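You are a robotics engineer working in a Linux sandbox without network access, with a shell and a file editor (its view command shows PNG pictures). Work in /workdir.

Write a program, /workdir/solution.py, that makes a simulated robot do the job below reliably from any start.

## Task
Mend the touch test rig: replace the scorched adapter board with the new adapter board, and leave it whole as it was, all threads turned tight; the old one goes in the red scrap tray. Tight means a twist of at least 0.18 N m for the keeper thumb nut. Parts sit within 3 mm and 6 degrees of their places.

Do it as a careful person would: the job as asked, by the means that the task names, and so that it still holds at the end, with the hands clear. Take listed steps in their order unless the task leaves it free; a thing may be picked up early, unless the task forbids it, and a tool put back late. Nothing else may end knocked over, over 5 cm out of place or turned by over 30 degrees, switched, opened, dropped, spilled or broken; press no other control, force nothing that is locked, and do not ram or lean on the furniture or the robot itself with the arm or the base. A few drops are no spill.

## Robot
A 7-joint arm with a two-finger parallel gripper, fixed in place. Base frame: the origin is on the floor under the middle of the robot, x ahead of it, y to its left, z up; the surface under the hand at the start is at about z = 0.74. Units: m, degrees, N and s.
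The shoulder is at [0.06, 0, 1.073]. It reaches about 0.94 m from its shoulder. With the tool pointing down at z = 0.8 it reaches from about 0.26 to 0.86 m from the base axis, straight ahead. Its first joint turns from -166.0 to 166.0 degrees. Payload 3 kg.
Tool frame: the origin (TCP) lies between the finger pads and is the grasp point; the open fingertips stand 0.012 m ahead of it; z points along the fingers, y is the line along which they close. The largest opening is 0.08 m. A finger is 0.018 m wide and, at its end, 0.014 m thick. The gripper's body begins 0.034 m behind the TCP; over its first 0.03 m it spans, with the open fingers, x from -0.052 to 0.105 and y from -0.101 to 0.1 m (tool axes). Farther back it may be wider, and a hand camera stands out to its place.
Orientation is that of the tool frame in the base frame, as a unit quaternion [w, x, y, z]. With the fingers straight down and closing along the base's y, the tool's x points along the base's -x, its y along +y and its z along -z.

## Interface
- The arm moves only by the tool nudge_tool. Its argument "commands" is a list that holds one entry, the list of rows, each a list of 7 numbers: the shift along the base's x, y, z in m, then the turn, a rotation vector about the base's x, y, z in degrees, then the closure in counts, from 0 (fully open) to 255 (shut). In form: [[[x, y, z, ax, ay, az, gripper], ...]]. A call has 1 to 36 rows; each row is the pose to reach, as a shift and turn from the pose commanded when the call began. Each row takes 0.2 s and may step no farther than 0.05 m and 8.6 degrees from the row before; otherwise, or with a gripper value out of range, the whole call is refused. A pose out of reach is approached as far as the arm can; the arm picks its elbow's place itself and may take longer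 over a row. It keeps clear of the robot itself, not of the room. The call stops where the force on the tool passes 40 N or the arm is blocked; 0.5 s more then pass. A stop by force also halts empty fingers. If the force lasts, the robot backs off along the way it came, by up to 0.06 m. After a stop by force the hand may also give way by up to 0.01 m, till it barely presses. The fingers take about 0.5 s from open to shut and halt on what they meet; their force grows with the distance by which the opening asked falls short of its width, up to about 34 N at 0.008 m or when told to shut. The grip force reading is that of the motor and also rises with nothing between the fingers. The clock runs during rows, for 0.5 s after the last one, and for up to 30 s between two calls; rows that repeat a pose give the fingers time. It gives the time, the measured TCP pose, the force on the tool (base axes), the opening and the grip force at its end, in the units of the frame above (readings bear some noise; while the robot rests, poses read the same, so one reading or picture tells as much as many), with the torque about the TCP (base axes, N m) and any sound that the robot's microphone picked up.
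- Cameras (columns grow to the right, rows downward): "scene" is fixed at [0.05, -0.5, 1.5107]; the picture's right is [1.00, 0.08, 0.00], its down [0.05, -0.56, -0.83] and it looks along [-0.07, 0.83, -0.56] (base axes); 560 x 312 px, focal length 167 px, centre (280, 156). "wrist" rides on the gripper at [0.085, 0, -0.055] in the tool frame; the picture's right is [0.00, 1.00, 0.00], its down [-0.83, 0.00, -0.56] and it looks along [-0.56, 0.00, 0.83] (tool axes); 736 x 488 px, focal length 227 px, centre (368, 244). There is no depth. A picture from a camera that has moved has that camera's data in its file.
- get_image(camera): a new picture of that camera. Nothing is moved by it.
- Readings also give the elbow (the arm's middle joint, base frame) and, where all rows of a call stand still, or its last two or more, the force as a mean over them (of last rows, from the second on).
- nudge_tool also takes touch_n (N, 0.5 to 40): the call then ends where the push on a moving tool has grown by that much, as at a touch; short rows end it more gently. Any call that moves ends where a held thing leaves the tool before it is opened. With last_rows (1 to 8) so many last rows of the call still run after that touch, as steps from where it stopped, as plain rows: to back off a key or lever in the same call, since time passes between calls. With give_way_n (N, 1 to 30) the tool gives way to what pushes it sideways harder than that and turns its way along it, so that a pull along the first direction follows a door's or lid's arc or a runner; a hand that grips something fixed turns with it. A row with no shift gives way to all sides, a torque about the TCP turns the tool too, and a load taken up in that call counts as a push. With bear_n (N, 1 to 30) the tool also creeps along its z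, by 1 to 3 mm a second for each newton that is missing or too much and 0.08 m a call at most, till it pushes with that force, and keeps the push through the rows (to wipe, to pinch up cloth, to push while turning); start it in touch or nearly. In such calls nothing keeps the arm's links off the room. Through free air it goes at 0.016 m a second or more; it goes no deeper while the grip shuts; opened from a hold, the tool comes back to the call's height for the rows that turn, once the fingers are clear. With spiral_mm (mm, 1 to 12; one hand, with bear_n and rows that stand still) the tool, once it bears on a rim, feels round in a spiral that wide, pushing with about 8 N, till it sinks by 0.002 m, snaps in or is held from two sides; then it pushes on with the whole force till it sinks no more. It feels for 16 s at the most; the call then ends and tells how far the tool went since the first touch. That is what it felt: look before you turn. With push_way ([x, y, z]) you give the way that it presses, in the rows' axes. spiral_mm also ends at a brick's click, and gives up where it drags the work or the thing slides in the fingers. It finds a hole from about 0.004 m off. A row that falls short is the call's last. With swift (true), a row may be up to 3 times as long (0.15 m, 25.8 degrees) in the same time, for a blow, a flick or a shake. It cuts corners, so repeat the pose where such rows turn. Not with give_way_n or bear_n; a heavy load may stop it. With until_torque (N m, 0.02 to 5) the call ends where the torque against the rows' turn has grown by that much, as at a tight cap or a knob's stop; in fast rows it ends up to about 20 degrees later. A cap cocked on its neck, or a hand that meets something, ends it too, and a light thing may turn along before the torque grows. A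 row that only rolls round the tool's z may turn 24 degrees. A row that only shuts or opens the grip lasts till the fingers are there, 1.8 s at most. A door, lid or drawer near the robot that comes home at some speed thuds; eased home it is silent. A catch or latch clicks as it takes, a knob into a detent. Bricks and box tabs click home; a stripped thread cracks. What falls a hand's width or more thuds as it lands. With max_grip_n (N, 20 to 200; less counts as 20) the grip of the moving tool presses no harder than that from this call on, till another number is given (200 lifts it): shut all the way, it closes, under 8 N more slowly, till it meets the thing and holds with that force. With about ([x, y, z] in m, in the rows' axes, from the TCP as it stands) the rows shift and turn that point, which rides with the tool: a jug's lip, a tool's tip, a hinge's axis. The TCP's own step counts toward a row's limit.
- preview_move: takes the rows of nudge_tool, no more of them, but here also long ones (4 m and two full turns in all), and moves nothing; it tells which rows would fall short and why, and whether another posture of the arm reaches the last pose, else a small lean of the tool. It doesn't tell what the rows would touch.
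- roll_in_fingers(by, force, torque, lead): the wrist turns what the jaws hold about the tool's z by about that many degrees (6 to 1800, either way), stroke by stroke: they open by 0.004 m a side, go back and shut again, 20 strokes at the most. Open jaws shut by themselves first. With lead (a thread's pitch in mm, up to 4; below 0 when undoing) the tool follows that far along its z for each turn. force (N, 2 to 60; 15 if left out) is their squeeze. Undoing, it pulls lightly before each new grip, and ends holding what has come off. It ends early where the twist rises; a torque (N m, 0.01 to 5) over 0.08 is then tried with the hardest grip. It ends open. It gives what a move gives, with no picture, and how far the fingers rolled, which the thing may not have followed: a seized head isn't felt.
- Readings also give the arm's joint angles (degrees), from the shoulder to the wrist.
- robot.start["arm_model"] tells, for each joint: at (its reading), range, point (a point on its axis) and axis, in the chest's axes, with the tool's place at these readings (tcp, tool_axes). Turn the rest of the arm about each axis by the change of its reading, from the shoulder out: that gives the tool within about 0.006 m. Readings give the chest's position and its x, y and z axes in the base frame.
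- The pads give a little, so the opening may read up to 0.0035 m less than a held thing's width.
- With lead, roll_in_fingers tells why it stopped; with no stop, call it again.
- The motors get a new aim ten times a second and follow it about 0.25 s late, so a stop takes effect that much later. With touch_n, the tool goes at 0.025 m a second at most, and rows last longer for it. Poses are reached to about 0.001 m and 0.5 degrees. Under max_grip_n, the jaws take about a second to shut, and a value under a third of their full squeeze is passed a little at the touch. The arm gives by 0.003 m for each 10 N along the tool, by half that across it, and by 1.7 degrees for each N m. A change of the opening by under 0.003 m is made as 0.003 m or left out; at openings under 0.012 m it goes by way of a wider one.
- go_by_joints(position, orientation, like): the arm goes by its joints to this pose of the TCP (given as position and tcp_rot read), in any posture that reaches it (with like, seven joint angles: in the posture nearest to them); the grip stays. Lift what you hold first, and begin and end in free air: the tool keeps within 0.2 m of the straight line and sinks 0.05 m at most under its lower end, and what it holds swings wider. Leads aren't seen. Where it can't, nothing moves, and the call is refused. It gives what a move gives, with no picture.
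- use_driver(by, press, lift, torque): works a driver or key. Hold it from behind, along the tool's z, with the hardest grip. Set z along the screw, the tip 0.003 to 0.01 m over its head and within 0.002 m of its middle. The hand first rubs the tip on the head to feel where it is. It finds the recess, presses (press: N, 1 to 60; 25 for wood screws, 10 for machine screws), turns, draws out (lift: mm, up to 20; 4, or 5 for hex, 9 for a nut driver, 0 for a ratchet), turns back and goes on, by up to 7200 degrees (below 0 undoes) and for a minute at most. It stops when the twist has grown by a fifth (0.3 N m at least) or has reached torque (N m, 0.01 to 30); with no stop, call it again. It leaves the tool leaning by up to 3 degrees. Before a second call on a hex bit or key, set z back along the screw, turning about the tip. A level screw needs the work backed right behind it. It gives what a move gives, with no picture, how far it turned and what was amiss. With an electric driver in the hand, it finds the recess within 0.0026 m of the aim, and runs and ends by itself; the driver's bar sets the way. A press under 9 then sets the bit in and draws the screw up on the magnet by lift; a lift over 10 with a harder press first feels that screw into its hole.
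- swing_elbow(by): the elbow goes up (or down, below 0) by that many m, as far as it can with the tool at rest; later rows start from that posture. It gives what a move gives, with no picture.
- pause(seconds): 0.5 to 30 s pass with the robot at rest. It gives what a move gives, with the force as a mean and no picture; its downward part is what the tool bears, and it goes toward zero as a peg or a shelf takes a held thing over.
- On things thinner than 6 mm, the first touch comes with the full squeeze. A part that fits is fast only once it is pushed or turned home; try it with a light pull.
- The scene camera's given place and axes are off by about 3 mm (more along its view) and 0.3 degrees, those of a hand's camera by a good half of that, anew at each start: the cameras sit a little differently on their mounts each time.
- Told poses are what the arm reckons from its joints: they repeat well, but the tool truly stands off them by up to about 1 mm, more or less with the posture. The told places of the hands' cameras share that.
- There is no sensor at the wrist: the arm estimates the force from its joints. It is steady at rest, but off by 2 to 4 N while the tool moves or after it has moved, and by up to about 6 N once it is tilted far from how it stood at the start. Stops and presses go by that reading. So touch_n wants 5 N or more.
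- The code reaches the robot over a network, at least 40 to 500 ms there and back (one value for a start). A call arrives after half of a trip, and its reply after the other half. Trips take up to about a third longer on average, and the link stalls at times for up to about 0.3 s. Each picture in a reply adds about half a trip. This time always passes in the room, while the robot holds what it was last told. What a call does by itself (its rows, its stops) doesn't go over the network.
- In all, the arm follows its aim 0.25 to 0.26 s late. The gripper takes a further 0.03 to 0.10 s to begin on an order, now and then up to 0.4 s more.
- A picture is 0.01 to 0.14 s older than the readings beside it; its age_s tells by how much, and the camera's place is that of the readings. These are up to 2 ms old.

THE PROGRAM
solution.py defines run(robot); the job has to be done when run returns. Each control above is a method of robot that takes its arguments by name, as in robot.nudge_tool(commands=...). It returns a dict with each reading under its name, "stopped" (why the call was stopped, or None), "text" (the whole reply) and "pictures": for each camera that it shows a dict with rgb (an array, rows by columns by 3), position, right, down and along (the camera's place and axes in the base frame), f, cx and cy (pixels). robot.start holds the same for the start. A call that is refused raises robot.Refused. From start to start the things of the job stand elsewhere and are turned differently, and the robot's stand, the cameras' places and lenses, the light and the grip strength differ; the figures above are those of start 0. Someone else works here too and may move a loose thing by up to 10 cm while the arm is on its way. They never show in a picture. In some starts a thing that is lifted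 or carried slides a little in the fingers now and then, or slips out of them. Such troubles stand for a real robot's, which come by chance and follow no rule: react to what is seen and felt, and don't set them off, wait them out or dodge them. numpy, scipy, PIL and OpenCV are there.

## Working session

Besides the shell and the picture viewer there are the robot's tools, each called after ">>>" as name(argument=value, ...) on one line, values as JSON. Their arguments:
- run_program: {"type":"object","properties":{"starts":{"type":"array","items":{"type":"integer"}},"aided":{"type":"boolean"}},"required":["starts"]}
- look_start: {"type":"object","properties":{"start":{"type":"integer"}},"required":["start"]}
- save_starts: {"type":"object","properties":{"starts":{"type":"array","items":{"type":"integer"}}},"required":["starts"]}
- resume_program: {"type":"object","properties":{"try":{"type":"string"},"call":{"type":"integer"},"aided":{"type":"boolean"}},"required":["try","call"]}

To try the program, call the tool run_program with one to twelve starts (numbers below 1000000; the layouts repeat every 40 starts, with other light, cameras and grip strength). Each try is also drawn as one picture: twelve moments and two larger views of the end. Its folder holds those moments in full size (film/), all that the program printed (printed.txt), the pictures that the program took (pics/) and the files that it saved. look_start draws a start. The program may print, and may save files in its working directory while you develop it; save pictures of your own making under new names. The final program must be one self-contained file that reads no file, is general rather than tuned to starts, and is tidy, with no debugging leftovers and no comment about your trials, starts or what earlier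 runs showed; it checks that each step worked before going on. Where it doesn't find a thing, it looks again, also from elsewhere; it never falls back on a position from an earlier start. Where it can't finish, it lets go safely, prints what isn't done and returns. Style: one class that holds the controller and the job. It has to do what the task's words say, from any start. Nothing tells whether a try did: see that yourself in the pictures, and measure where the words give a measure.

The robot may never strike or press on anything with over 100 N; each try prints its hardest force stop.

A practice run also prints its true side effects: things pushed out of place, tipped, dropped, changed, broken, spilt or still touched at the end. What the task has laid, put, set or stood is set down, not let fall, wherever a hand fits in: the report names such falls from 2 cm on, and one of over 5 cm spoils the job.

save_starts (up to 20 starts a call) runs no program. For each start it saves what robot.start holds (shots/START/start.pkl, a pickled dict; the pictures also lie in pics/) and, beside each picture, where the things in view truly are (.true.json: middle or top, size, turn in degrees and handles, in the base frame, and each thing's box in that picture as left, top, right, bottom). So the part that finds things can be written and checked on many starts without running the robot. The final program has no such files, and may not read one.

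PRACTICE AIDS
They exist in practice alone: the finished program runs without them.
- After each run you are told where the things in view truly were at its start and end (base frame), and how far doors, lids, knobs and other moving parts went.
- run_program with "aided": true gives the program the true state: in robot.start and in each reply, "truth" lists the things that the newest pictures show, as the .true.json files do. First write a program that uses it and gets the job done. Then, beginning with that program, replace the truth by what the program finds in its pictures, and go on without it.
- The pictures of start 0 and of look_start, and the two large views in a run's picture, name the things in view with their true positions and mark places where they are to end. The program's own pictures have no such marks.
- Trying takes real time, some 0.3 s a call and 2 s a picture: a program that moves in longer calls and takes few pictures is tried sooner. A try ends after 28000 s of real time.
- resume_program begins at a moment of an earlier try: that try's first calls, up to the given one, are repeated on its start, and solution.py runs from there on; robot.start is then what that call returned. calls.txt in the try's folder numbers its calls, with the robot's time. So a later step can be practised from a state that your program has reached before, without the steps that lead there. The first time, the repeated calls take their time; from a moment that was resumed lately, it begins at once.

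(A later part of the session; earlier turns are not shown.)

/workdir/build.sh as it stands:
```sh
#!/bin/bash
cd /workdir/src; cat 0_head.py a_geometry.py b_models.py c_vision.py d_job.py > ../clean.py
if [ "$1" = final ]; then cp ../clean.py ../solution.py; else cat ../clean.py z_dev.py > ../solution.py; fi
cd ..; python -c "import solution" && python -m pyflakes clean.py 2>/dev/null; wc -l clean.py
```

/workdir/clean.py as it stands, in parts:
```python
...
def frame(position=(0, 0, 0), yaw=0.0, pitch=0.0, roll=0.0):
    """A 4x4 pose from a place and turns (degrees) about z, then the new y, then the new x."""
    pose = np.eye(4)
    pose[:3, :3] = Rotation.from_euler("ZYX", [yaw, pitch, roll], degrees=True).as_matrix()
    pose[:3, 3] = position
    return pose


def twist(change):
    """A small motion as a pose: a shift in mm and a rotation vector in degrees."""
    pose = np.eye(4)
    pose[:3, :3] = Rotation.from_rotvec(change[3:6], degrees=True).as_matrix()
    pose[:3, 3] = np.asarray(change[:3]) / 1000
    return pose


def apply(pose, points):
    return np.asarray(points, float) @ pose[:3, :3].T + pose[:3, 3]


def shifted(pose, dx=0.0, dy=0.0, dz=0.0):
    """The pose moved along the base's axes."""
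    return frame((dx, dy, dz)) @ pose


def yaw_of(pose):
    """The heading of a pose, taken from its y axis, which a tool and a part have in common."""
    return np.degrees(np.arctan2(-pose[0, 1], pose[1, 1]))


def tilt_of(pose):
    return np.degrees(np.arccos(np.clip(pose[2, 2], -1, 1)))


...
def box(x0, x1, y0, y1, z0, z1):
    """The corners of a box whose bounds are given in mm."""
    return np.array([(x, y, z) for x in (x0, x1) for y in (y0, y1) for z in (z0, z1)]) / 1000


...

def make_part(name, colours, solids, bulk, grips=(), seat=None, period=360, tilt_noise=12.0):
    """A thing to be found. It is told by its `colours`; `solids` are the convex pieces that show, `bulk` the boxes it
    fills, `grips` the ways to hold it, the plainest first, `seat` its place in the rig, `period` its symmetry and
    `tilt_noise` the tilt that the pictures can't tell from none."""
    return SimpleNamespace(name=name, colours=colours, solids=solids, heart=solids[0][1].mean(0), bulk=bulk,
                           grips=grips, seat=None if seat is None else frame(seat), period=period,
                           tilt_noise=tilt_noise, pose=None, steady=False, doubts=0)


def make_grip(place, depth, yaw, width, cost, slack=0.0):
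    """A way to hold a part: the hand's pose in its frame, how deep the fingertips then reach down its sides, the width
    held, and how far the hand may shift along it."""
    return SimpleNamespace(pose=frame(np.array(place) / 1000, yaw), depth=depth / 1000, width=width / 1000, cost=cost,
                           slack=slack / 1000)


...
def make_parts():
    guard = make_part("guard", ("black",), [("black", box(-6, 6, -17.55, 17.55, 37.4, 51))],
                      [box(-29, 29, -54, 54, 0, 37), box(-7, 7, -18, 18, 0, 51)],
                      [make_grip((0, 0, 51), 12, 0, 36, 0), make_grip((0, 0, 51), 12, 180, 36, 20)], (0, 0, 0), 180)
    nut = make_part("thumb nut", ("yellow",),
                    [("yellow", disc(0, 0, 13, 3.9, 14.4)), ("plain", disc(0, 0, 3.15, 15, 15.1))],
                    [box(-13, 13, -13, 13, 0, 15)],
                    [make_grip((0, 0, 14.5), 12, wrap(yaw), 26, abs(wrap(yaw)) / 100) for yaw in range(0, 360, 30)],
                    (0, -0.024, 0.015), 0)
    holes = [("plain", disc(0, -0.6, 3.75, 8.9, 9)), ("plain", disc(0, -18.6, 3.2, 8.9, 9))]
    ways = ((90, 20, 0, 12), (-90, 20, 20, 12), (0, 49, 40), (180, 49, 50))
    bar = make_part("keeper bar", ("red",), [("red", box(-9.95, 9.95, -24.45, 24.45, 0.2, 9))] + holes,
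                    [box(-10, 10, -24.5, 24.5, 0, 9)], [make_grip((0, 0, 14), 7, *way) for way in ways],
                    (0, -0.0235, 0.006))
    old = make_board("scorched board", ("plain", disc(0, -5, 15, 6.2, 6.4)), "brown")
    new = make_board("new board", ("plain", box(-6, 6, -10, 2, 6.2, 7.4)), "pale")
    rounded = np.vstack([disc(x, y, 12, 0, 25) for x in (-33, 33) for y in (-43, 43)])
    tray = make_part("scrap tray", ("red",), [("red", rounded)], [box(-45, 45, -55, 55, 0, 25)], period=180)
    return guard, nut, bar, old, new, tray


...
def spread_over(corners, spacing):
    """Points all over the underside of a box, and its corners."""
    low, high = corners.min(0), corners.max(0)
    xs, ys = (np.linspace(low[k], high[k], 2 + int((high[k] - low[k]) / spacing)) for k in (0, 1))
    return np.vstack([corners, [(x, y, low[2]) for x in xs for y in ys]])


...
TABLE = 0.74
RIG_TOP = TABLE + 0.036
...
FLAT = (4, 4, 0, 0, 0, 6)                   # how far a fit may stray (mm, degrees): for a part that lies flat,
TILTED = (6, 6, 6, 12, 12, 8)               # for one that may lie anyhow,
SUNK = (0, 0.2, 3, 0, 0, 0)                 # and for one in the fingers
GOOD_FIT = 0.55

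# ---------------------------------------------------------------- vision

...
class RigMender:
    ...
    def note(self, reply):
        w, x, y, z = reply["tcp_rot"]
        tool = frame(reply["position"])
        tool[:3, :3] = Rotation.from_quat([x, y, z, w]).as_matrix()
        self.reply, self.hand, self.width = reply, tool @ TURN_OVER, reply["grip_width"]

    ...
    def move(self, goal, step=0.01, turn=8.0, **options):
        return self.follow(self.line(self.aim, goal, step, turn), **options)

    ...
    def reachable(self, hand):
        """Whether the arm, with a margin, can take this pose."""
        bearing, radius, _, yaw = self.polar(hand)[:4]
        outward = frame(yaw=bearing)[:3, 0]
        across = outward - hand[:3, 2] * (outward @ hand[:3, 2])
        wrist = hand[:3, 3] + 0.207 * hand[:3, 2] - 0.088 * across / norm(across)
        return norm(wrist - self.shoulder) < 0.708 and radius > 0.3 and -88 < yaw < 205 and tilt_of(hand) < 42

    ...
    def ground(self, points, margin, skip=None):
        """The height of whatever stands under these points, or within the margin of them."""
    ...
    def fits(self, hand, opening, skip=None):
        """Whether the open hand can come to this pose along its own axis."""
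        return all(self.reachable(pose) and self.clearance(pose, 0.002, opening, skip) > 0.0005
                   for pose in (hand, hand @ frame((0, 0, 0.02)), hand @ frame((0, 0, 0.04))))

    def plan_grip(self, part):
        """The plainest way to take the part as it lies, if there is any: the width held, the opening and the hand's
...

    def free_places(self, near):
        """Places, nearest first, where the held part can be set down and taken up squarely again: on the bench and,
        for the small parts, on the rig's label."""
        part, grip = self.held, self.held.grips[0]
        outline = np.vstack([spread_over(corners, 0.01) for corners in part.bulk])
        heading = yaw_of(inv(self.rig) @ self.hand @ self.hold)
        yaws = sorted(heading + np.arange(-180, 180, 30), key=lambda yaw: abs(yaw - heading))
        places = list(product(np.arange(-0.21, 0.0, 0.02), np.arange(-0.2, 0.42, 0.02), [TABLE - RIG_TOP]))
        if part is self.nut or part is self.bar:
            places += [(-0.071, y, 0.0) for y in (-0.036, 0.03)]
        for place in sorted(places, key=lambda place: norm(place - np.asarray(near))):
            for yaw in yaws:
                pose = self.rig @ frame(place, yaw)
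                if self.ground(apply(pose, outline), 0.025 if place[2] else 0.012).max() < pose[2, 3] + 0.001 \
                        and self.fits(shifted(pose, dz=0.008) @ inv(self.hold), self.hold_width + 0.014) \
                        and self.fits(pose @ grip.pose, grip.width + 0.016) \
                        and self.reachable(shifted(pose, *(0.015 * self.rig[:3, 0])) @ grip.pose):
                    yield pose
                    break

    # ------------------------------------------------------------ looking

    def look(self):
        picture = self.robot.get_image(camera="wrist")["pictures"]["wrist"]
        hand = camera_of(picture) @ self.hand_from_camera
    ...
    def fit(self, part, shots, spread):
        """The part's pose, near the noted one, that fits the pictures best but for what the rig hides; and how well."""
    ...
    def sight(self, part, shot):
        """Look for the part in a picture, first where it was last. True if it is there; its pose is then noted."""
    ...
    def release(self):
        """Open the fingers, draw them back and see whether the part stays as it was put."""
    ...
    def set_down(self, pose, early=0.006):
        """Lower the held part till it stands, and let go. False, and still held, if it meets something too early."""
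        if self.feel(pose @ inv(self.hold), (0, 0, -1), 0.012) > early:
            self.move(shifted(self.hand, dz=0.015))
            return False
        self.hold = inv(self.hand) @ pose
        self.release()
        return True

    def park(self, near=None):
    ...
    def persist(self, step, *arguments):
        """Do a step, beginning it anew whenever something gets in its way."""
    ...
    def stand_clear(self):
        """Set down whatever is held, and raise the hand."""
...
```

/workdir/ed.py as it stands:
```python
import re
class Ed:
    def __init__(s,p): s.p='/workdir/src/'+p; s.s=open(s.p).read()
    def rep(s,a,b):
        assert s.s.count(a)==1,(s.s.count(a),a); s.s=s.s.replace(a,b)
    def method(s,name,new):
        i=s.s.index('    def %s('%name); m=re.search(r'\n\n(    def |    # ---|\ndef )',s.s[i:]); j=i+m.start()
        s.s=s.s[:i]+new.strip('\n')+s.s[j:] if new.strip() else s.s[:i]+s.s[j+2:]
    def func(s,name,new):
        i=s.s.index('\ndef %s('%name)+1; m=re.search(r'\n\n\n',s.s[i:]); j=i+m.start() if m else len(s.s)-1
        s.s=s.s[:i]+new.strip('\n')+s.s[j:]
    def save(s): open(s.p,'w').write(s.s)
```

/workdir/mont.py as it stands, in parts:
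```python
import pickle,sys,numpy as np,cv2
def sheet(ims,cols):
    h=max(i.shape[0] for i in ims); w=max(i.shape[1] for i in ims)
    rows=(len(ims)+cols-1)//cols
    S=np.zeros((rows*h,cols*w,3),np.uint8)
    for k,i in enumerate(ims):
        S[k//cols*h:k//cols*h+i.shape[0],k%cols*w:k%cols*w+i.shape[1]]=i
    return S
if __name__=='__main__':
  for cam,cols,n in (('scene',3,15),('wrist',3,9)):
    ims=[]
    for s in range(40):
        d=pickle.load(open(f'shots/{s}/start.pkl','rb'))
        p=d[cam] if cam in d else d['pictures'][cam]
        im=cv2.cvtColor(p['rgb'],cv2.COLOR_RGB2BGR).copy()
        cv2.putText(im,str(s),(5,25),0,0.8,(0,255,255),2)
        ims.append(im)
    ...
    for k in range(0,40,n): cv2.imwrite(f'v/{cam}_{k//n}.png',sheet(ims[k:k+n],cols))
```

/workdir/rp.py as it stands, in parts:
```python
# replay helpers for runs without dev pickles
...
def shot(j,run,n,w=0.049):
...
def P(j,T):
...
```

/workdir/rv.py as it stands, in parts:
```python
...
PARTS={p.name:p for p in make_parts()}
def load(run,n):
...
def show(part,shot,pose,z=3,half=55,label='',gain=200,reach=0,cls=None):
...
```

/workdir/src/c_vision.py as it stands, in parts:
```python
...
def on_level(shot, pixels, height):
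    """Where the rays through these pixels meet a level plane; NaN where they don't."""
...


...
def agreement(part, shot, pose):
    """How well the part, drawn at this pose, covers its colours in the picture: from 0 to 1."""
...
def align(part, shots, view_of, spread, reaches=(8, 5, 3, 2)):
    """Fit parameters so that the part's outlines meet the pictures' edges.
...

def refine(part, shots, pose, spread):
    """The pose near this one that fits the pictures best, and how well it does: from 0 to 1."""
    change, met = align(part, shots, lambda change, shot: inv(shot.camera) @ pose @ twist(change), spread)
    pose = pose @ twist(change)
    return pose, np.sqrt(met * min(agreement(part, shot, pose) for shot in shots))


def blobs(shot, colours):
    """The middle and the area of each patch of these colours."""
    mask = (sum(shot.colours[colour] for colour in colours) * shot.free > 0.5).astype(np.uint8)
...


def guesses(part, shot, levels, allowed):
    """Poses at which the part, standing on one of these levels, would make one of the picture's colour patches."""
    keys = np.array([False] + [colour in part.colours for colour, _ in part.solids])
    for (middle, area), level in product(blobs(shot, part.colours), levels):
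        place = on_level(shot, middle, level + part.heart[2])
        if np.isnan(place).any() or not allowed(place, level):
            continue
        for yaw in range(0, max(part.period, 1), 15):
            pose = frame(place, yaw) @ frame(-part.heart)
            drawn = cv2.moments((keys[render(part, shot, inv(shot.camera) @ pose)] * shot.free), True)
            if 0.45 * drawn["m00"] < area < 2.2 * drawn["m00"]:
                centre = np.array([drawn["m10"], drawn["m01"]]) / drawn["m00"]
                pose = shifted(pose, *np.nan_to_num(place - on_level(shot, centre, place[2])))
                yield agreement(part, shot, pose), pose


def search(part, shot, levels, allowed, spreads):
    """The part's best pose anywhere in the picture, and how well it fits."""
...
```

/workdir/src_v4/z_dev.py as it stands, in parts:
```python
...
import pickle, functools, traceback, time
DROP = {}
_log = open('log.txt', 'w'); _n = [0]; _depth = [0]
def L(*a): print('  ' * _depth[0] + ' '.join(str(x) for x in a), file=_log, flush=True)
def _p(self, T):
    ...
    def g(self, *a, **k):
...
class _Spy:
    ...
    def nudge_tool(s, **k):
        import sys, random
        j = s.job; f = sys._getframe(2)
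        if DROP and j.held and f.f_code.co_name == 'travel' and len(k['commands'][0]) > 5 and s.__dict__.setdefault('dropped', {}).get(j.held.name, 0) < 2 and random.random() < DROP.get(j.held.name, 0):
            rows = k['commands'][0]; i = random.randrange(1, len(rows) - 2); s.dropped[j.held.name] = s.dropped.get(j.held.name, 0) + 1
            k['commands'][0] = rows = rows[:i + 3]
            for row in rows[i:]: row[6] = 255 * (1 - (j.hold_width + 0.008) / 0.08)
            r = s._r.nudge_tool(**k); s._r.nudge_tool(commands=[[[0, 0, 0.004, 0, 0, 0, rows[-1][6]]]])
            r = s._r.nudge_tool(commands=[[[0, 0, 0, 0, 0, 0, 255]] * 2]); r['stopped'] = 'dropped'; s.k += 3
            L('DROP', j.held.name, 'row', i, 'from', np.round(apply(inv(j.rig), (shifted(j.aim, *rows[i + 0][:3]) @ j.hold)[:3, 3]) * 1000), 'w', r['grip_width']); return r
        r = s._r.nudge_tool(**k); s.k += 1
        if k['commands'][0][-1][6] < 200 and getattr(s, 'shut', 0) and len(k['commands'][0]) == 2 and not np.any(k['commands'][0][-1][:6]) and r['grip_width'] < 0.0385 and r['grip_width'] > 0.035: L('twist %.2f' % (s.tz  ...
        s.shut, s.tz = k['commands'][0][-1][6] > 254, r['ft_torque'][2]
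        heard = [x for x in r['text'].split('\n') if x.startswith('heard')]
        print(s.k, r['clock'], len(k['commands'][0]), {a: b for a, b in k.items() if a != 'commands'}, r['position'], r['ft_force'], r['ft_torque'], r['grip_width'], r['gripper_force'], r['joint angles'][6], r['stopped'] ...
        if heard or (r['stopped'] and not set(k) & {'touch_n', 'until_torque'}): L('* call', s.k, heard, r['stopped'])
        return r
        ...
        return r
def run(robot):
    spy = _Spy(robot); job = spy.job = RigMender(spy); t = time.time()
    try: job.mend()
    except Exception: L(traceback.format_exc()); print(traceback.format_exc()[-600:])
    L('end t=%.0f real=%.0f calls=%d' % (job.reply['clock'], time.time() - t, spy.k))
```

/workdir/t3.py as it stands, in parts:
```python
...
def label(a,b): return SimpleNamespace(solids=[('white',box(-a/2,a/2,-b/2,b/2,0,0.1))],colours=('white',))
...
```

View /workdir/v/g.png

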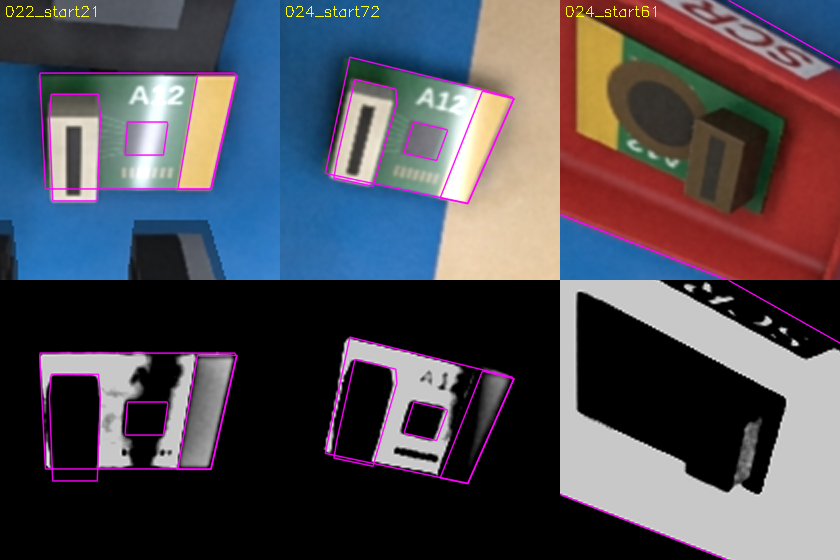

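```bash
cd /workdir; python - <<'E'
from ed import Ed
e=Ed('z_dev.py')
e.rep("DROP = {}\n","DROP = {}\nLIFT = {'keeper bar': 3, 'thumb nut': 1}\n")
e.rep("""        r = s._r.nudge_tool(**k); s.k += 1
        if k['commands']""","""        if j.held and j.held.name in LIFT and f.f_code.co_name == 'move' and f.f_back.f_code.co_name == 'pick' and 'touch_n' not in k:
            rows = k['commands'][0]; i = LIFT.pop(j.held.name); o = 255 * (1 - (j.hold_width + 0.008) / 0.08)
            if j.held.name == 'keeper bar': k['commands'][0] = [[0] * 6 + [o]] * 2 + [r_[:6] + [o] for r_ in rows[:i]] + [rows[i - 1][:6] + [o]] + [rows[i - 1]] * 3 + rows[i:]
            else: k['commands'][0] = [[0] * 6 + [o]] * 2 + [r_[:6] + [o] for r_ in rows] + [rows[-1][:2] + [rows[-1][2] + 0.004] + rows[-1][3:6] + [o]] * 2 + [rows[-1][:2] + [rows[-1][2] + 0.004] + rows[-1][3:]] * 3
            L('LIFTDROP', j.held.name)
        r = s._r.nudge_tool(**k); s.k += 1
        if k['commands']""")
e.save()
E
./build.sh
```

```text
1143 clean.py
```

>>> run_program(starts=[101,141,62], aided=true)

```text
start 101: the program ran to its end; ended at 601 s after 360 calls; force stops 1, the hardest at 42 N; side effects: none; picture: runs/027_start101/film.png
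truly, at the start (base frame, m): new adapter board middle [0.171, 0.738, 0.749], turned -130.0 degrees; keeper bar middle [0.497, 0.513, 0.786], turned -45.0 degrees; keeper thumb nut middle [0.497, 0.513, 0.798], turned -45.0 degrees; clear guard middle [0.48, 0.53, 0.802], turned -45.0 degrees; scorched adapter board middle [0.466, 0.544, 0.785], turned -45.0 degrees; red scrap tray top [0.675, 0.321, 0.744], turned -45.0 degrees; test rig leaflet middle [0.634, 0.689, 0.873], turned -51.0 degrees
truly, at the end (base frame, m): new adapter board middle [0.466, 0.544, 0.785], turned -45.0 degrees; keeper bar middle [0.497, 0.513, 0.786], turned -45.0 degrees; keeper thumb nut middle [0.497, 0.513, 0.798], turned 59.0 degrees; clear guard middle [0.48, 0.53, 0.802], turned -45.0 degrees; scorched adapter board middle [0.681, 0.314, 0.753], turned -46.0 degrees; red scrap tray top [0.675, 0.321, 0.744], turned -45.0 degrees; red scrap tray middle [0.675, 0.321, 0.752], turned -45.0 degrees; test rig leaflet middle [0.634, 0.689, 0.873], turned -51.0 degrees
Trying again: the thumb nut slipped out of the fingers.
Trying again: the keeper bar slipped out of the fingers.
Trying again: the new board has to be taken anew.
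Trying again: the keeper bar slipped out of the fingers.
The rig is mended.

start 141: the program ran to its end; ended at 423 s after 220 calls; force stops 1, the hardest at 42 N; side effects: none; picture: runs/027_start141/film.png
truly, at the start (base frame, m): new adapter board middle [0.171, 0.738, 0.749], turned -130.0 degrees; keeper bar middle [0.497, 0.513, 0.786], turned -45.0 degrees; keeper thumb nut middle [0.497, 0.513, 0.798], turned -45.0 degrees; clear guard middle [0.48, 0.53, 0.802], turned -45.0 degrees; scorched adapter board middle [0.466, 0.544, 0.785], turned -45.0 degrees; red scrap tray top [0.675, 0.321, 0.744], turned -45.0 degrees; red scrap tray middle [0.675, 0.321, 0.752], turned -45.0 degrees
truly, at the end (base frame, m): new adapter board middle [0.466, 0.544, 0.785], turned -45.0 degrees; keeper bar middle [0.478, 0.521, 0.792], turned -47.0 degrees; keeper thumb nut middle [0.456, 0.454, 0.783], turned 137.0 degrees; clear guard middle [0.515, 0.339, 0.765], turned -45.0 degrees; scorched adapter board middle [0.677, 0.317, 0.753], turned -46.0 degrees; red scrap tray top [0.675, 0.321, 0.744], turned -45.0 degrees; red scrap tray middle [0.675, 0.321, 0.752], turned -45.0 degrees; test rig leaflet middle [0.634, 0.689, 0.873], turned -51.0 degrees
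Trying again: the thumb nut slipped out of the fingers.
Trying again: the keeper bar slipped out of the fingers.
Trying again: the new board has to be taken anew.
Trying again: the keeper bar slipped out of the fingers.
Giving up: there is no way to take the keeper bar as it lies. Not done: put the keeper bar back; turn the thumb nut on tight; snap the guard back on.

start 62: the program ran to its end; ended at 607 s after 305 calls; force stops 1, the hardest at 42 N; side effects: none; picture: runs/027_start62/film.png
truly, at the start (base frame, m): new adapter board middle [0.824, 0.255, 0.749], turned 82.0 degrees; keeper bar middle [0.764, 0.012, 0.786], turned -90.0 degrees; keeper thumb nut middle [0.764, 0.011, 0.798], turned -90.0 degrees; clear guard middle [0.764, 0.035, 0.802], turned -90.0 degrees; scorched adapter board middle [0.764, 0.055, 0.785], turned -90.0 degrees; red scrap tray top [0.754, -0.25, 0.744], turned -90.0 degrees
truly, at the end (base frame, m): new adapter board middle [0.764, 0.055, 0.785], turned -90.0 degrees; keeper bar middle [0.764, 0.011, 0.786], turned -90.0 degrees; keeper thumb nut middle [0.764, 0.011, 0.798], turned 16.0 degrees; clear guard middle [0.764, 0.035, 0.802], turned -90.0 degrees; scorched adapter board middle [0.755, -0.258, 0.753], turned -91.0 degrees; red scrap tray top [0.754, -0.25, 0.744], turned -90.0 degrees; red scrap tray middle [0.754, -0.25, 0.752], turned -90.0 degrees; test rig leaflet middle [0.992, 0.134, 0.873], turned -88.0 degrees
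Trying again: the thumb nut slipped out of the fingers.
Trying again: the keeper bar slipped out of the fingers.
Trying again: the new board has to be taken anew.
The rig is mended.
```

```bash
cd /workdir; tail -32 runs/027_start141/log.txt | cut -c1-200; python - <<'E'
from rv import *
import glob
n=len(glob.glob('/workdir/runs/027_start141/shot_*.pkl'))
ims=[]
for k in (n-1,n):
    s,d=load('027_start141',k); t=[x for x in d['truth'] if x['name']=='keeper bar' and 'centre' in x][0]; print(t)
    ims.append(show(PARTS['keeper bar'],s,frame(t['centre'],t['yaw']+90)@frame((0,0,-.0045)),z=3,half=100))
cv2.imwrite('v/g.png',np.hstack(ims))
E
```

```text
  [pic 32] 
    q=0.91
  confirm keeper bar True (-70.8 30.1 0.0 y-1.3 t0.0)
  feel short -0.1 off [-0.2 -0.7]
  held (-0.0 -0.2 13.9 r[-0.  0. 90.]) 0.0195
  * call 201 [] stopped in row 7: the held thing left the tool; the commanded pose is now the measured one
  !! install InterruptedError('the keeper bar slipped out of the fingers')
> install keeper bar t=387
  [pic 33]  bar(-7, -5, 16, -2, 90)
  sight keeper bar False (-0.1 -22.1 39.1 y0.3 t0.1)
  > scan keeper bar t=392
    [pic 34] 
    sight keeper bar True (4.4 -13.3 -5.7 y4.2 t80.3)
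  [pic 35] 
  sight keeper bar False (4.4 -13.3 -5.7 y4.2 t80.3)
  > scan keeper bar t=399
    [pic 36] 
    sight keeper bar True (-5.2 -5.8 11.7 y162.2 t29.6)
  [pic 37] 
  sight keeper bar False (-5.2 -5.8 11.7 y162.2 t29.6)
  > scan keeper bar t=406
    [pic 38] 
    sight keeper bar True (-7.3 -14.1 -1.7 y1.0 t55.9)
  [pic 39] 
  sight keeper bar True (-7.9 -6.4 9.3 y172.4 t37.8)
  [pic 40] 
  sight keeper bar True (-10.4 -3.7 13.9 y174.4 t73.6)
    q=0.87
  survey keeper bar None (-11.9 -4.2 15.9 y177.0 t89.4)
  plan_grip None
  !! plan_drag RuntimeError('there is no way to take the keeper bar as it lies')
end t=422 real=241 calls=220
{'name': 'keeper bar', 'centre': [0.478, 0.521, 0.792], 'size': [0.049, 0.02, 0.009], 'yaw': -47.0, 'tilt': 90, 'foot_top_z': [0.782, 0.802]}
{'name': 'keeper bar', 'centre': [0.478, 0.521, 0.792], 'size': [0.049, 0.02, 0.009], 'yaw': -47.0, 'tilt': 90, 'foot_top_z': [0.782, 0.802]}
```

View /workdir/v/g.png

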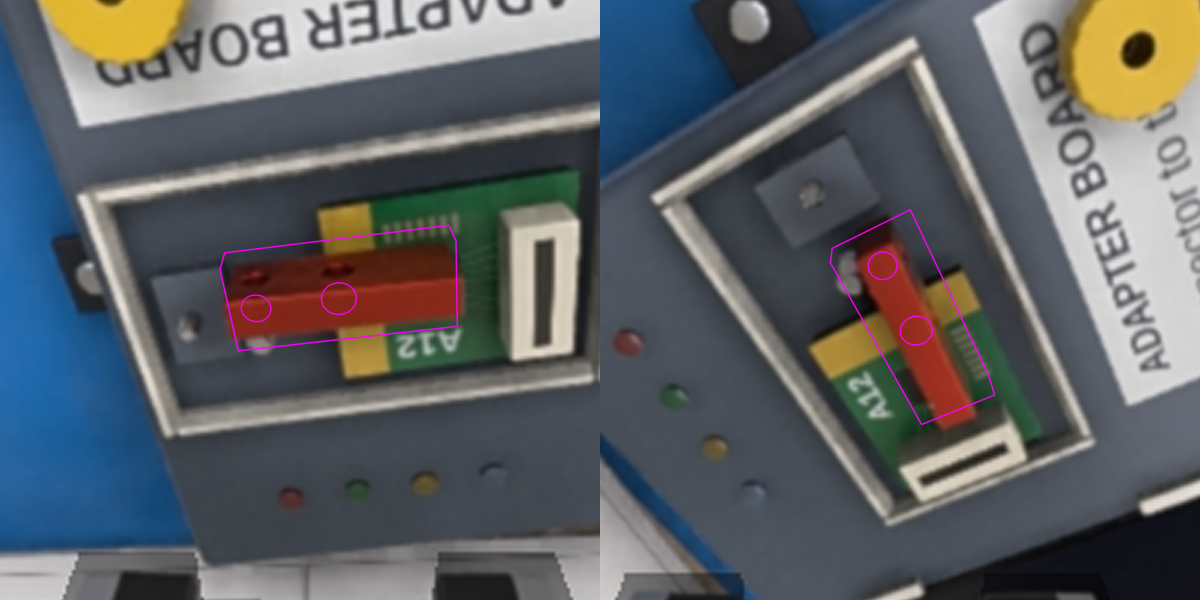

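```bash
cd /workdir; python - <<'E'
import glob,re,collections
tot=0; rows=[]
for f in sorted(glob.glob('runs/0*/log.txt')):
    run=f.split('/')[1]
    if int(run[:3])<15: continue
    L=open(f).read().split('\n'); tot+=1
    for i,l in enumerate(L):
        m=re.search(r"the (.*) slipped out",l)
        if m and not any('DROP' in x for x in L[max(0,i-3):i]):
            key={'keeper bar':'bar','thumb nut':'nut','guard':'guard','new board':'new','scorched board':'scorched'}[m.group(1)]
            t=next((re.search(key+r'\(([^)]*)\)',x).group(1) for x in L[i:i+14] if re.search(r'pic.* '+key+r'\(',x)),None)
            was=next((re.search(r'\((.*)\)',x).group(1) for x in L[i:i+6] if 'sight' in x),None)
            rows.append((key,run,l.split()[1],t))
print(tot,'starts',len(rows),'slips')
for r in sorted(rows): print(*r)
E
```

```text
61 starts 14 slips
bar 017_start12 park -30, -131, -32, 1, 0
bar 024_start56 install -19, -6, 10, -10, 0
bar 026_start101 pick None
bar 027_start101 pick -72, 30, 4, 0, 0
bar 027_start141 install -7, -5, 16, -2, 90
guard 017_start12 park 58, -127, -11, 5, 148
guard 022_start16 park -266, -96, -11, 8, 148
guard 022_start22 park -65, 6, 25, 3, 0
guard 023_start26 park 0, -1, 27, 0, 0
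guard 024_start61 install -75, -142, -11, -4, 0
new 019_start4 install -76, 346, -20, -177, 17
new 023_start26 install 4, 23, 13, 1, 0
new 024_start52 install -42, 344, -21, 88, 21
scorched 024_start75 discard 14, -113, -27, 0, 0
```

```bash
cd /workdir; cp -r src src_v5; python - <<'E'
from ed import Ed
e=Ed('b_models.py')
e.func('make_part','''
def make_part(name, colours, solids, bulk, grips=(), seat=None, period=360, tilt_noise=12.0, on_edge=None):
    """A thing to be found. It is told by its `colours`; `solids` are the convex pieces that show, `bulk` the boxes it
    fills, `grips` the ways to hold it, the plainest first, `seat` its place in the rig, `period` its symmetry,
    `tilt_noise` the tilt that the pictures can't tell from none and `on_edge` how else it may stand after a fall."""
    return SimpleNamespace(name=name, colours=colours, solids=solids, heart=solids[0][1].mean(0), bulk=bulk,
                           grips=grips, seat=None if seat is None else frame(seat), period=period,
                           tilt_noise=tilt_noise, stances=[frame()] + ([] if on_edge is None else [on_edge]),
                           pose=None, steady=False, doubts=0)
''')
e.func('make_grip','''
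def make_grip(place, depth, yaw, width, cost, slack=0.0, stance=np.eye(4)):
    """A way to hold a part that stands so: the hand's pose in its frame, how deep the fingertips then reach down its
    sides, the width held, and how far the hand may shift along it."""
    return SimpleNamespace(pose=inv(stance) @ frame(np.array(place) / 1000, yaw), depth=depth / 1000,
                           width=width / 1000, cost=cost, slack=slack / 1000)
''')
e.rep('''    ways = ((90, 20, 0, 12), (-90, 20, 20, 12), (0, 49, 40), (180, 49, 50))
    bar = make_part("keeper bar", ("red",), [("red", box(-9.95, 9.95, -24.45, 24.45, 0.2, 9))] + holes,
                    [box(-10, 10, -24.5, 24.5, 0, 9)], [make_grip((0, 0, 14), 7, *way) for way in ways],
                    (0, -0.0235, 0.006))''',
'''    on_edge = frame((-0.0045, 0, 0.01), pitch=90)
    grips = [make_grip((0, 0, 14), 7, *way) for way in ((90, 20, 0, 12), (-90, 20, 20, 12), (0, 49, 40), (180, 49, 50))]
    grips += [make_grip((0, 0, 23), 9, yaw, 9, 60, 14, on_edge) for yaw in (90, -90)]
    bar = make_part("keeper bar", ("red",), [("red", box(-9.95, 9.95, -24.45, 24.45, 0.2, 9))] + holes,
                    [box(-10, 10, -24.5, 24.5, 0, 9)], grips, (0, -0.0235, 0.006), on_edge=on_edge)''')
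e.save()
e=Ed('c_vision.py')
e.func('refine','''
def refine(part, shots, pose, spread):
    """The pose near this one that fits the pictures best, and how well it does: from 0 to 1."""
    level = frame(pose[:3, 3], yaw_of(pose))
    stance = inv(level) @ pose
    change, met = align(part, shots, lambda change, shot: inv(shot.camera) @ level @ twist(change) @ stance, spread)
    pose = level @ twist(change) @ stance
    return pose, np.sqrt(met * min(agreement(part, shot, pose) for shot in shots))
''')
e.rep('''    for (middle, area), level in product(blobs(shot, part.colours), levels):
        place = on_level(shot, middle, level + part.heart[2])
''','''    for (middle, area), level, stance in product(blobs(shot, part.colours), levels, part.stances):
        heart = apply(stance, part.heart)
        place = on_level(shot, middle, level + heart[2])
''')
e.rep("pose = frame(place, yaw) @ frame(-part.heart)","pose = frame(place, yaw) @ frame(-heart) @ stance")
e.save()
e=Ed('d_job.py')
e.method('free_places','''
    def free_places(self, near):
        """Places, nearest first, where the held part can be set down and taken up squarely again: on the bench and,
        for the small parts, on the rig's label. A part that is held on edge gets room to be tipped over."""
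        part, grip = self.held, self.held.grips[0]
        outline = np.vstack([spread_over(corners, 0.01) for corners in part.bulk])
        heading = yaw_of(inv(self.rig) @ self.hand @ self.hold)
        yaws = sorted(heading + np.arange(-180, 180, 30), key=lambda yaw: abs(yaw - heading))
        places = list(product(np.arange(-0.21, 0.0, 0.02), np.arange(-0.2, 0.42, 0.02), [TABLE - RIG_TOP]))
        stance, opening = part.stances[0], self.hold_width + 0.014
        if tilt_of(self.hold) > ON_EDGE:
            stance, opening = part.stances[-1], opening + 0.05
        elif part is self.nut or part is self.bar:
            places += [(-0.071, y, 0.0) for y in (-0.036, 0.03)]
        for place in sorted(places, key=lambda place: norm(place - np.asarray(near))):
            for yaw in yaws:
                pose = self.rig @ frame(place, yaw)
                if self.ground(apply(pose, outline), 0.025 if place[2] else 0.012).max() < pose[2, 3] + 0.001 \\
                        and self.fits(shifted(pose, dz=0.008) @ stance @ inv(self.hold), opening) \\
                        and self.fits(pose @ grip.pose, grip.width + 0.016) \\
                        and self.reachable(shifted(pose, *(0.015 * self.rig[:3, 0])) @ grip.pose):
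                    yield pose @ stance
                    break
''')
e.rep('''        self.hold = inv(self.hand) @ pose
        self.release()
        return True
''','''        part, hand = self.held, self.hand
        self.hold = inv(hand) @ pose
        if self.release() and tilt_of(pose) > ON_EDGE:
            self.tip_over(part, hand)
        return True

    def tip_over(self, part, hand):
        """Lay a part that stands on edge flat: one finger of the open hand pushes at its top from the side."""
        beside = shifted(hand, dz=apply(part.pose, part.bulk[0])[:, 2].max() + 0.008 - hand[2, 3])
        way = -0.018 * part.pose[:3, 2]
        for goal in (beside, shifted(beside, *way), shifted(beside, *way[:2], 0.03)):
            self.move(goal, 0.004)
        part.pose, part.steady = frame((*(part.pose[:2, 3] + 0.6 * way[:2]), TABLE), yaw_of(part.pose)), False
''')
e.rep("beside = shifted(hand, dz=apply","start = shifted(hand, dz=apply")
e.rep("for goal in (beside, shifted(beside, *way), shifted(beside, *way[:2], 0.03)):","for goal in (start, shifted(start, *way), shifted(start, *way[:2], 0.03)):")
e.save()
e=Ed('b_models.py')
e.rep("GOOD_FIT = 0.55\n","GOOD_FIT = 0.55\nON_EDGE = 47                                # the tilt from which a part counts as standing on edge\n")
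e.save()
E
./build.sh; awk 'length>120' clean.py; cat > t32.py <<'E'
exec(open('/workdir/rp.py').read())
import time
run='027_start141'
s,d=load(run,33); j=object.__new__(RigMender); j.parts=make_parts(); j.guard,j.nut,j.bar,j.old,j.new,j.tray=j.parts; j.rig=d['rig']; j.held=None; j.leaflet=([0.],[0.085]); j.shoulder=np.array([0.06,0,1.073])
for p in j.parts: p.pose=d['poses'][p.name]
last=j.bar.pose; S={}
for n in range(33,41):
    S[n]=s=load(run,n)[0]; j.bar.pose=last; t=time.time()
    print(n,j.sight(j.bar,s),P(j,j.bar.pose), '%.2f'%j.fit(j.bar,[s],FLAT)[1], '%.1fs'%(time.time()-t))
j.bar.pose,q=j.fit(j.bar,[S[39],S[40]],TILTED); print(P(j,j.bar.pose),q)
t=time.time(); r=j.plan_grip(j.bar); print(r and (r[0],r[1],P(j,j.bar.pose@r[2])),time.time()-t)
j.held=j.bar; j.hold=inv(r[3]); j.hand=j.bar.pose@r[3]; j.hold_width=0.009
p=next(j.free_places((0,0,0))); print(P(j,p),P(j,p@inv(j.hold)))
E
python t32.py
```

```text
1162 clean.py
33 True (-12.3 -4.1 17.6 y-2.0 t89.5) 0.81 0.3s
34 True (-10.7 -5.6 13.9 y-3.8 t91.0) 0.84 0.3s
35 True (-8.7 -8.1 8.8 y-5.8 t80.9) 0.84 0.3s
36 True (-10.4 -5.0 13.4 y-4.7 t90.1) 0.86 0.2s
37 True (-11.6 -3.7 14.6 y-2.3 t90.0) 0.89 0.4s
38 True (-10.8 -6.3 10.0 y-2.8 t90.0) 0.81 0.4s
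39 True (-12.4 -4.1 17.0 y-3.4 t88.9) 0.91 0.3s
40 True (-11.2 -4.5 17.0 y-3.6 t84.0) 0.91 0.3s
(-11.9 -4.1 15.9 y-3.0 t89.4) 0.8673192328866334
(0.009, 0.022, '(-7.5 -4.1 29.0 y87.0 t1.3)') 0.037009239196777344
(-13.8 -137.5 -26.0 y-33.0 t90.0) (-10.0 -140.0 -13.0 y57.0 t0.0)
```

```bash
cd /workdir; python t30.py | cut -c1-200; python - <<'E'
from ed import Ed
e=Ed('z_dev.py')
e.rep("LIFT = {'keeper bar': 3, 'thumb nut': 1}\n","LIFT = {}\nRESUME = ('027_start141', 33)\n")
e.rep('''def run(robot):
''','''def resume(robot):
    d = pickle.load(open('/workdir/runs/%s/shot_%03d.pkl' % RESUME, 'rb'))
    spy = _Spy(robot); j = spy.job = object.__new__(RigMender); j.robot = spy
    j.parts = make_parts(); j.guard, j.nut, j.bar, j.old, j.new, j.tray = j.parts; j.note(robot.start); j.aim = j.hand; j.opening = j.width
    j.shoulder = np.array([0.06, 0, 1.073]); j.hand_from_camera, j.mount, j.cast, j.rig = d['hfc'], d['mount'], d['cast'], d['rig']
    j.leaflet = ([0.0], [0.085]); j.held = j.hold = j.hold_width = None
    for p in j.parts: p.pose, p.steady = d['poses'][p.name], p is not j.bar
    try:
        for p in (j.bar, j.nut, j.guard): j.persist(j.install, p)
        j.stand_clear()
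    except Exception: L(traceback.format_exc()); print(traceback.format_exc()[-600:])
def run(robot):
    if RESUME: return resume(robot)
''')
e.save()
import pickle; print(pickle.load(open('runs/027_start141/shot_033.pkl','rb'))['call'])
E
./build.sh; sed -n 198,206p runs/027_start141/calls.txt
```

```text
thumb nut 190 q [0.83 0.85 0.88 0.9  0.93] hit/none/false [190, 0, 0]
    []
keeper bar 90 q [0.66 0.82 0.87 0.9  0.91] hit/none/false [90, 0, 0]
    []
scorched board 3 q [0.73 0.73 0.73 0.74 0.75] hit/none/false [3, 0, 0]
    []
new board 87 q [0.69 0.73 0.78 0.83 0.87] hit/none/false [81, 6, 0]
    [('022_start21', 23, 0.78, 0.15, 0), ('022_start21', 29, 0.78, 0.15, 0), ('022_start21', 35, 0.76, 0.15, 0), ('022_start21', 41, 0.78, 0.15, 0), ('022_start21', 47, 0.76, 0.15, 0), ('024_start72',
scrap tray 17 q [0.52 0.56 0.64 0.67 0.7 ] hit/none/false [16, 1, 0]
    [('024_start61', 34, 0.63, 0.22, 0)]
204
1162 clean.py
198 381.1 s nudge_tool
199 382.5 s nudge_tool
200 384.1 s nudge_tool
201 386.1 s nudge_tool
202 387.4 s nudge_tool
203 392.2 s nudge_tool
204 392.5 s get_image
205 395.4 s nudge_tool
206 395.6 s get_image
```

>>> resume_program(try="027_start141", call=202, aided=true)

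```text
start 141: the program ran to its end; ended at 684 s after 155 calls; force stops 1, the hardest at 42 N; side effects: none; picture: runs/028_start141/film.png
truly, at the start (base frame, m): new adapter board middle [0.171, 0.738, 0.749], turned -130.0 degrees; keeper bar middle [0.497, 0.513, 0.786], turned -45.0 degrees; keeper thumb nut middle [0.497, 0.513, 0.798], turned -45.0 degrees; clear guard middle [0.48, 0.53, 0.802], turned -45.0 degrees; scorched adapter board middle [0.466, 0.544, 0.785], turned -45.0 degrees; red scrap tray top [0.675, 0.321, 0.744], turned -45.0 degrees; red scrap tray middle [0.675, 0.321, 0.752], turned -45.0 degrees
truly, at the end (base frame, m): new adapter board middle [0.466, 0.544, 0.785], turned -45.0 degrees; keeper bar middle [0.497, 0.514, 0.786], turned -45.0 degrees; keeper thumb nut middle [0.497, 0.513, 0.798], turned 63.0 degrees; clear guard middle [0.48, 0.53, 0.802], turned -45.0 degrees; scorched adapter board middle [0.677, 0.317, 0.753], turned -46.0 degrees; red scrap tray top [0.675, 0.321, 0.744], turned -45.0 degrees; red scrap tray middle [0.675, 0.321, 0.752], turned -45.0 degrees; test rig leaflet middle [0.634, 0.689, 0.873], turned -51.0 degrees
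Trying again: the keeper bar has to be taken anew.
Trying again: the guard isn't where it was.
Trying again: the guard slipped out of the fingers.
```

```bash
cd /workdir; grep -v twist runs/028_start141/log.txt | cut -c1-170 | head -90
```

```text
> install keeper bar t=387
  [pic 1]  new(0, 20, 9, 0, 0) bar(-7, -5, 16, -2, 90) nut(-70, -37, 7, -178, 0) guard(-109, -160, -11, 0, 0) scorched(-10, -290, -23, -1, 0) tray(-8, -285, -24, 0, 0)
  sight keeper bar True (-11.6 -4.2 15.6 y-2.3 t90.3)
  [pic 2] 
  sight keeper bar True (-11.6 -4.0 15.6 y-2.8 t90.3)
    q=0.80
  survey keeper bar None (-11.7 -4.2 15.9 y-2.7 t89.9)
  plan_grip ('(-13.0 0.0 4.5 r[-69.3 -69.3  69.3])', 0.009, 0.022)
  [pic 3] 
    q=0.89
  confirm keeper bar True (-11.7 -4.4 15.9 y-2.5 t89.9)
  feel short 0.5 off [-0.  -0.7]
  held (-13.5 -0.1 4.5 r[-69.3 -69.2  69.2]) 0.0085
  > regrip  t=407
    > park  t=407
      [pic 4]  bar(-30, -120, -6, -92, 90) carton(316, -344, 15, 1, 0)
      see_hold (0.0 0.0 0.1 r[-0.  0. -0.]) 
      feel short 0.1 off [ 0.1 -0.3]
      [pic 5]  bar(-30, -121, -26, -92, 90)
        q=0.88
      confirm keeper bar True (-29.4 -115.4 -26.0 y-92.2 t90.0)
    !! regrip InterruptedError('the keeper bar has to be taken anew')
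> install keeper bar t=426
  [pic 6]  bar(-29, -104, -32, -93, 0)
  sight keeper bar True (-26.4 -108.1 -41.3 y-90.7 t13.2)
  [pic 7] 
  sight keeper bar True (-28.2 -104.0 -37.5 y-93.7 t3.3)
    q=0.81
    q=0.80
  survey keeper bar None (-29.2 -104.7 -35.8 y-92.4 t0.0)
  plan_grip ('(0.0 0.0 16.0 r[ 0.  0. 90.])', 0.02, 0.033)
  [pic 8] 
    q=0.90
  confirm keeper bar True (-29.4 -104.8 -35.8 y-92.8 t0.0)
  feel short 0.6 off [ 0.3 -0.4]
  held (0.0 0.1 16.1 r[-0.  0. 90.]) 0.0192
  [pic 9]  bar(0, -23, 38, 0, 0)
  see_hold (0.0 0.0 0.1 r[-0.  0. -0.]) 
  feel short 0.1 off [ 0.3 -0.7]
  press False (0.7 -23.1 22.0 y90.2 t0.5)
  [pic 10]  bar(1, -23, 10, 0, 0)
    q=0.90
  confirm keeper bar True (0.6 -22.7 6.0 y0.3 t0.0)
> install thumb nut t=462
  plan_grip ('(0.0 0.0 14.5 r[0. 0. 0.])', 0.026, 0.039)
  [pic 11] 
    q=0.94
  confirm thumb nut True (-70.4 -36.1 0.0 y134.7 t0.0)
  feel short -0.1 off [-0.5 -0.1]
  held (-0.5 0.0 14.4 r[ 0.  -0.1  0. ]) 0.0246
  [pic 12]  nut(0, -25, 41, 152, 0)
  see_hold (-0.0 0.0 -0.2 r[ 0. -0.  0.]) 
  feel short -1.1 off [ 0.  -0.2]
  > screw_on  t=482
    nut_is_tight True (-0.1 -24.5 29.9 y30.0 t0.3)
  [pic 13]  nut(0, -24, 22, 108, 0)
    q=0.92
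  confirm thumb nut True (0.0 -23.9 15.0 y104.8 t0.0)
> install guard t=615
  plan_grip ('(0.0 0.0 51.0 r[0. 0. 0.])', 0.036, 0.048999999999999995)
  [pic 14]  guard(-170, -124, -11, 2, 0)
    q=0.00
  confirm guard False (-110.1 -159.8 -36.0 y0.1 t0.0)
  !! pick InterruptedError("the guard isn't where it was")
> install guard t=619
  [pic 15] 
  sight guard True (-164.0 -123.6 -35.0 y2.2 t7.3)
  [pic 16] 
  sight guard True (-169.8 -123.6 -36.0 y2.6 t0.0)
    q=0.84
    q=0.77
  survey guard None (-170.2 -122.9 -34.9 y2.0 t0.0)
  plan_grip ('(0.0 0.0 51.0 r[0. 0. 0.])', 0.036, 0.048999999999999995)
  [pic 17] 
    q=0.95
  confirm guard True (-170.3 -123.5 -34.9 y1.8 t0.0)
  feel short 0.4 off [0.3 0.5]
  held (0.1 0.0 51.3 r[ 0. -0.  0.]) 0.0352
  * call 130 [] stopped in row 4: the held thing left the tool; the commanded pose is now the measured one
  !! install InterruptedError('the guard slipped out of the fingers')
> install guard t=641
  [pic 18]  guard(-169, -119, -11, 2, 0)
  sight guard True (-174.0 -119.2 -35.2 y1.7 t6.1)
  [pic 19] 
  sight guard True (-173.9 -119.7 -35.2 y1.2 t6.1)
    q=0.90
    q=0.86
  survey guard None (-168.8 -118.9 -36.1 y1.4 t0.0)
  plan_grip ('(0.0 0.0 51.0 r[0. 0. 0.])', 0.036, 0.048999999999999995)
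  [pic 20] 
```

```bash
cd /workdir; sed -i "s/^RESUME = .*/RESUME = None/; s/^DROP = {}/DROP = {'keeper bar': 0.9}/" src/z_dev.py; python - <<'E'
from ed import Ed
e=Ed('z_dev.py')
e.rep("""i = random.randrange(1, len(rows) - 2); s.dropped""","""i = random.randrange(1, len(rows) - 2)
            near = [q for q in range(1, len(rows) - 2) if 0.004 < norm(apply(inv(j.rig), (shifted(j.aim, *rows[q - 1][:3]) @ j.hold)[:3, 3])[:2] - (0, -0.024)) < 0.03]
            if near: i = random.choice(near)
            s.dropped""")
e.save()
E
./build.sh; cat drops.sh
```

```text
1162 clean.py
#!/bin/bash
for d in /workdir/runs/$1_start*; do echo "== $(basename $d): $(tail -1 $d/log.txt) $(grep -h "Giving\|mended" $d/printed.txt | cut -c1-70)"; python - $d <<'PY'
import sys,re
L=open(sys.argv[1]+'/log.txt').read().split('\n')
K={'guard':'guard','thumb':'nut','keeper':'bar','scorched':'scorched','new':'new'}
for i,l in enumerate(L):
    if 'DROP' in l or 'left the tool' in l:
        key=K.get(l.split()[1],'guard|nut|bar|scorched|new'); t=s=''; ex=[]
        for m in L[i+1:]:
            if 'DROP' in m or ('held (' in m): break
            g=re.search(r' (%s)\([^)]*\)'%key,m)
            if g and not t: t=g.group(0)
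            if 'survey' in m and not s and '!!' not in m: s=m[m.index('('):]
            if '!!' in m and 'slipped' not in m: ex.append(m.split('Error(')[-1][1:45])
        print('  ',i+1,l.strip()[5:].split(' w ')[0][:50],'->',t,s,*ex[:3])
PY
done
```

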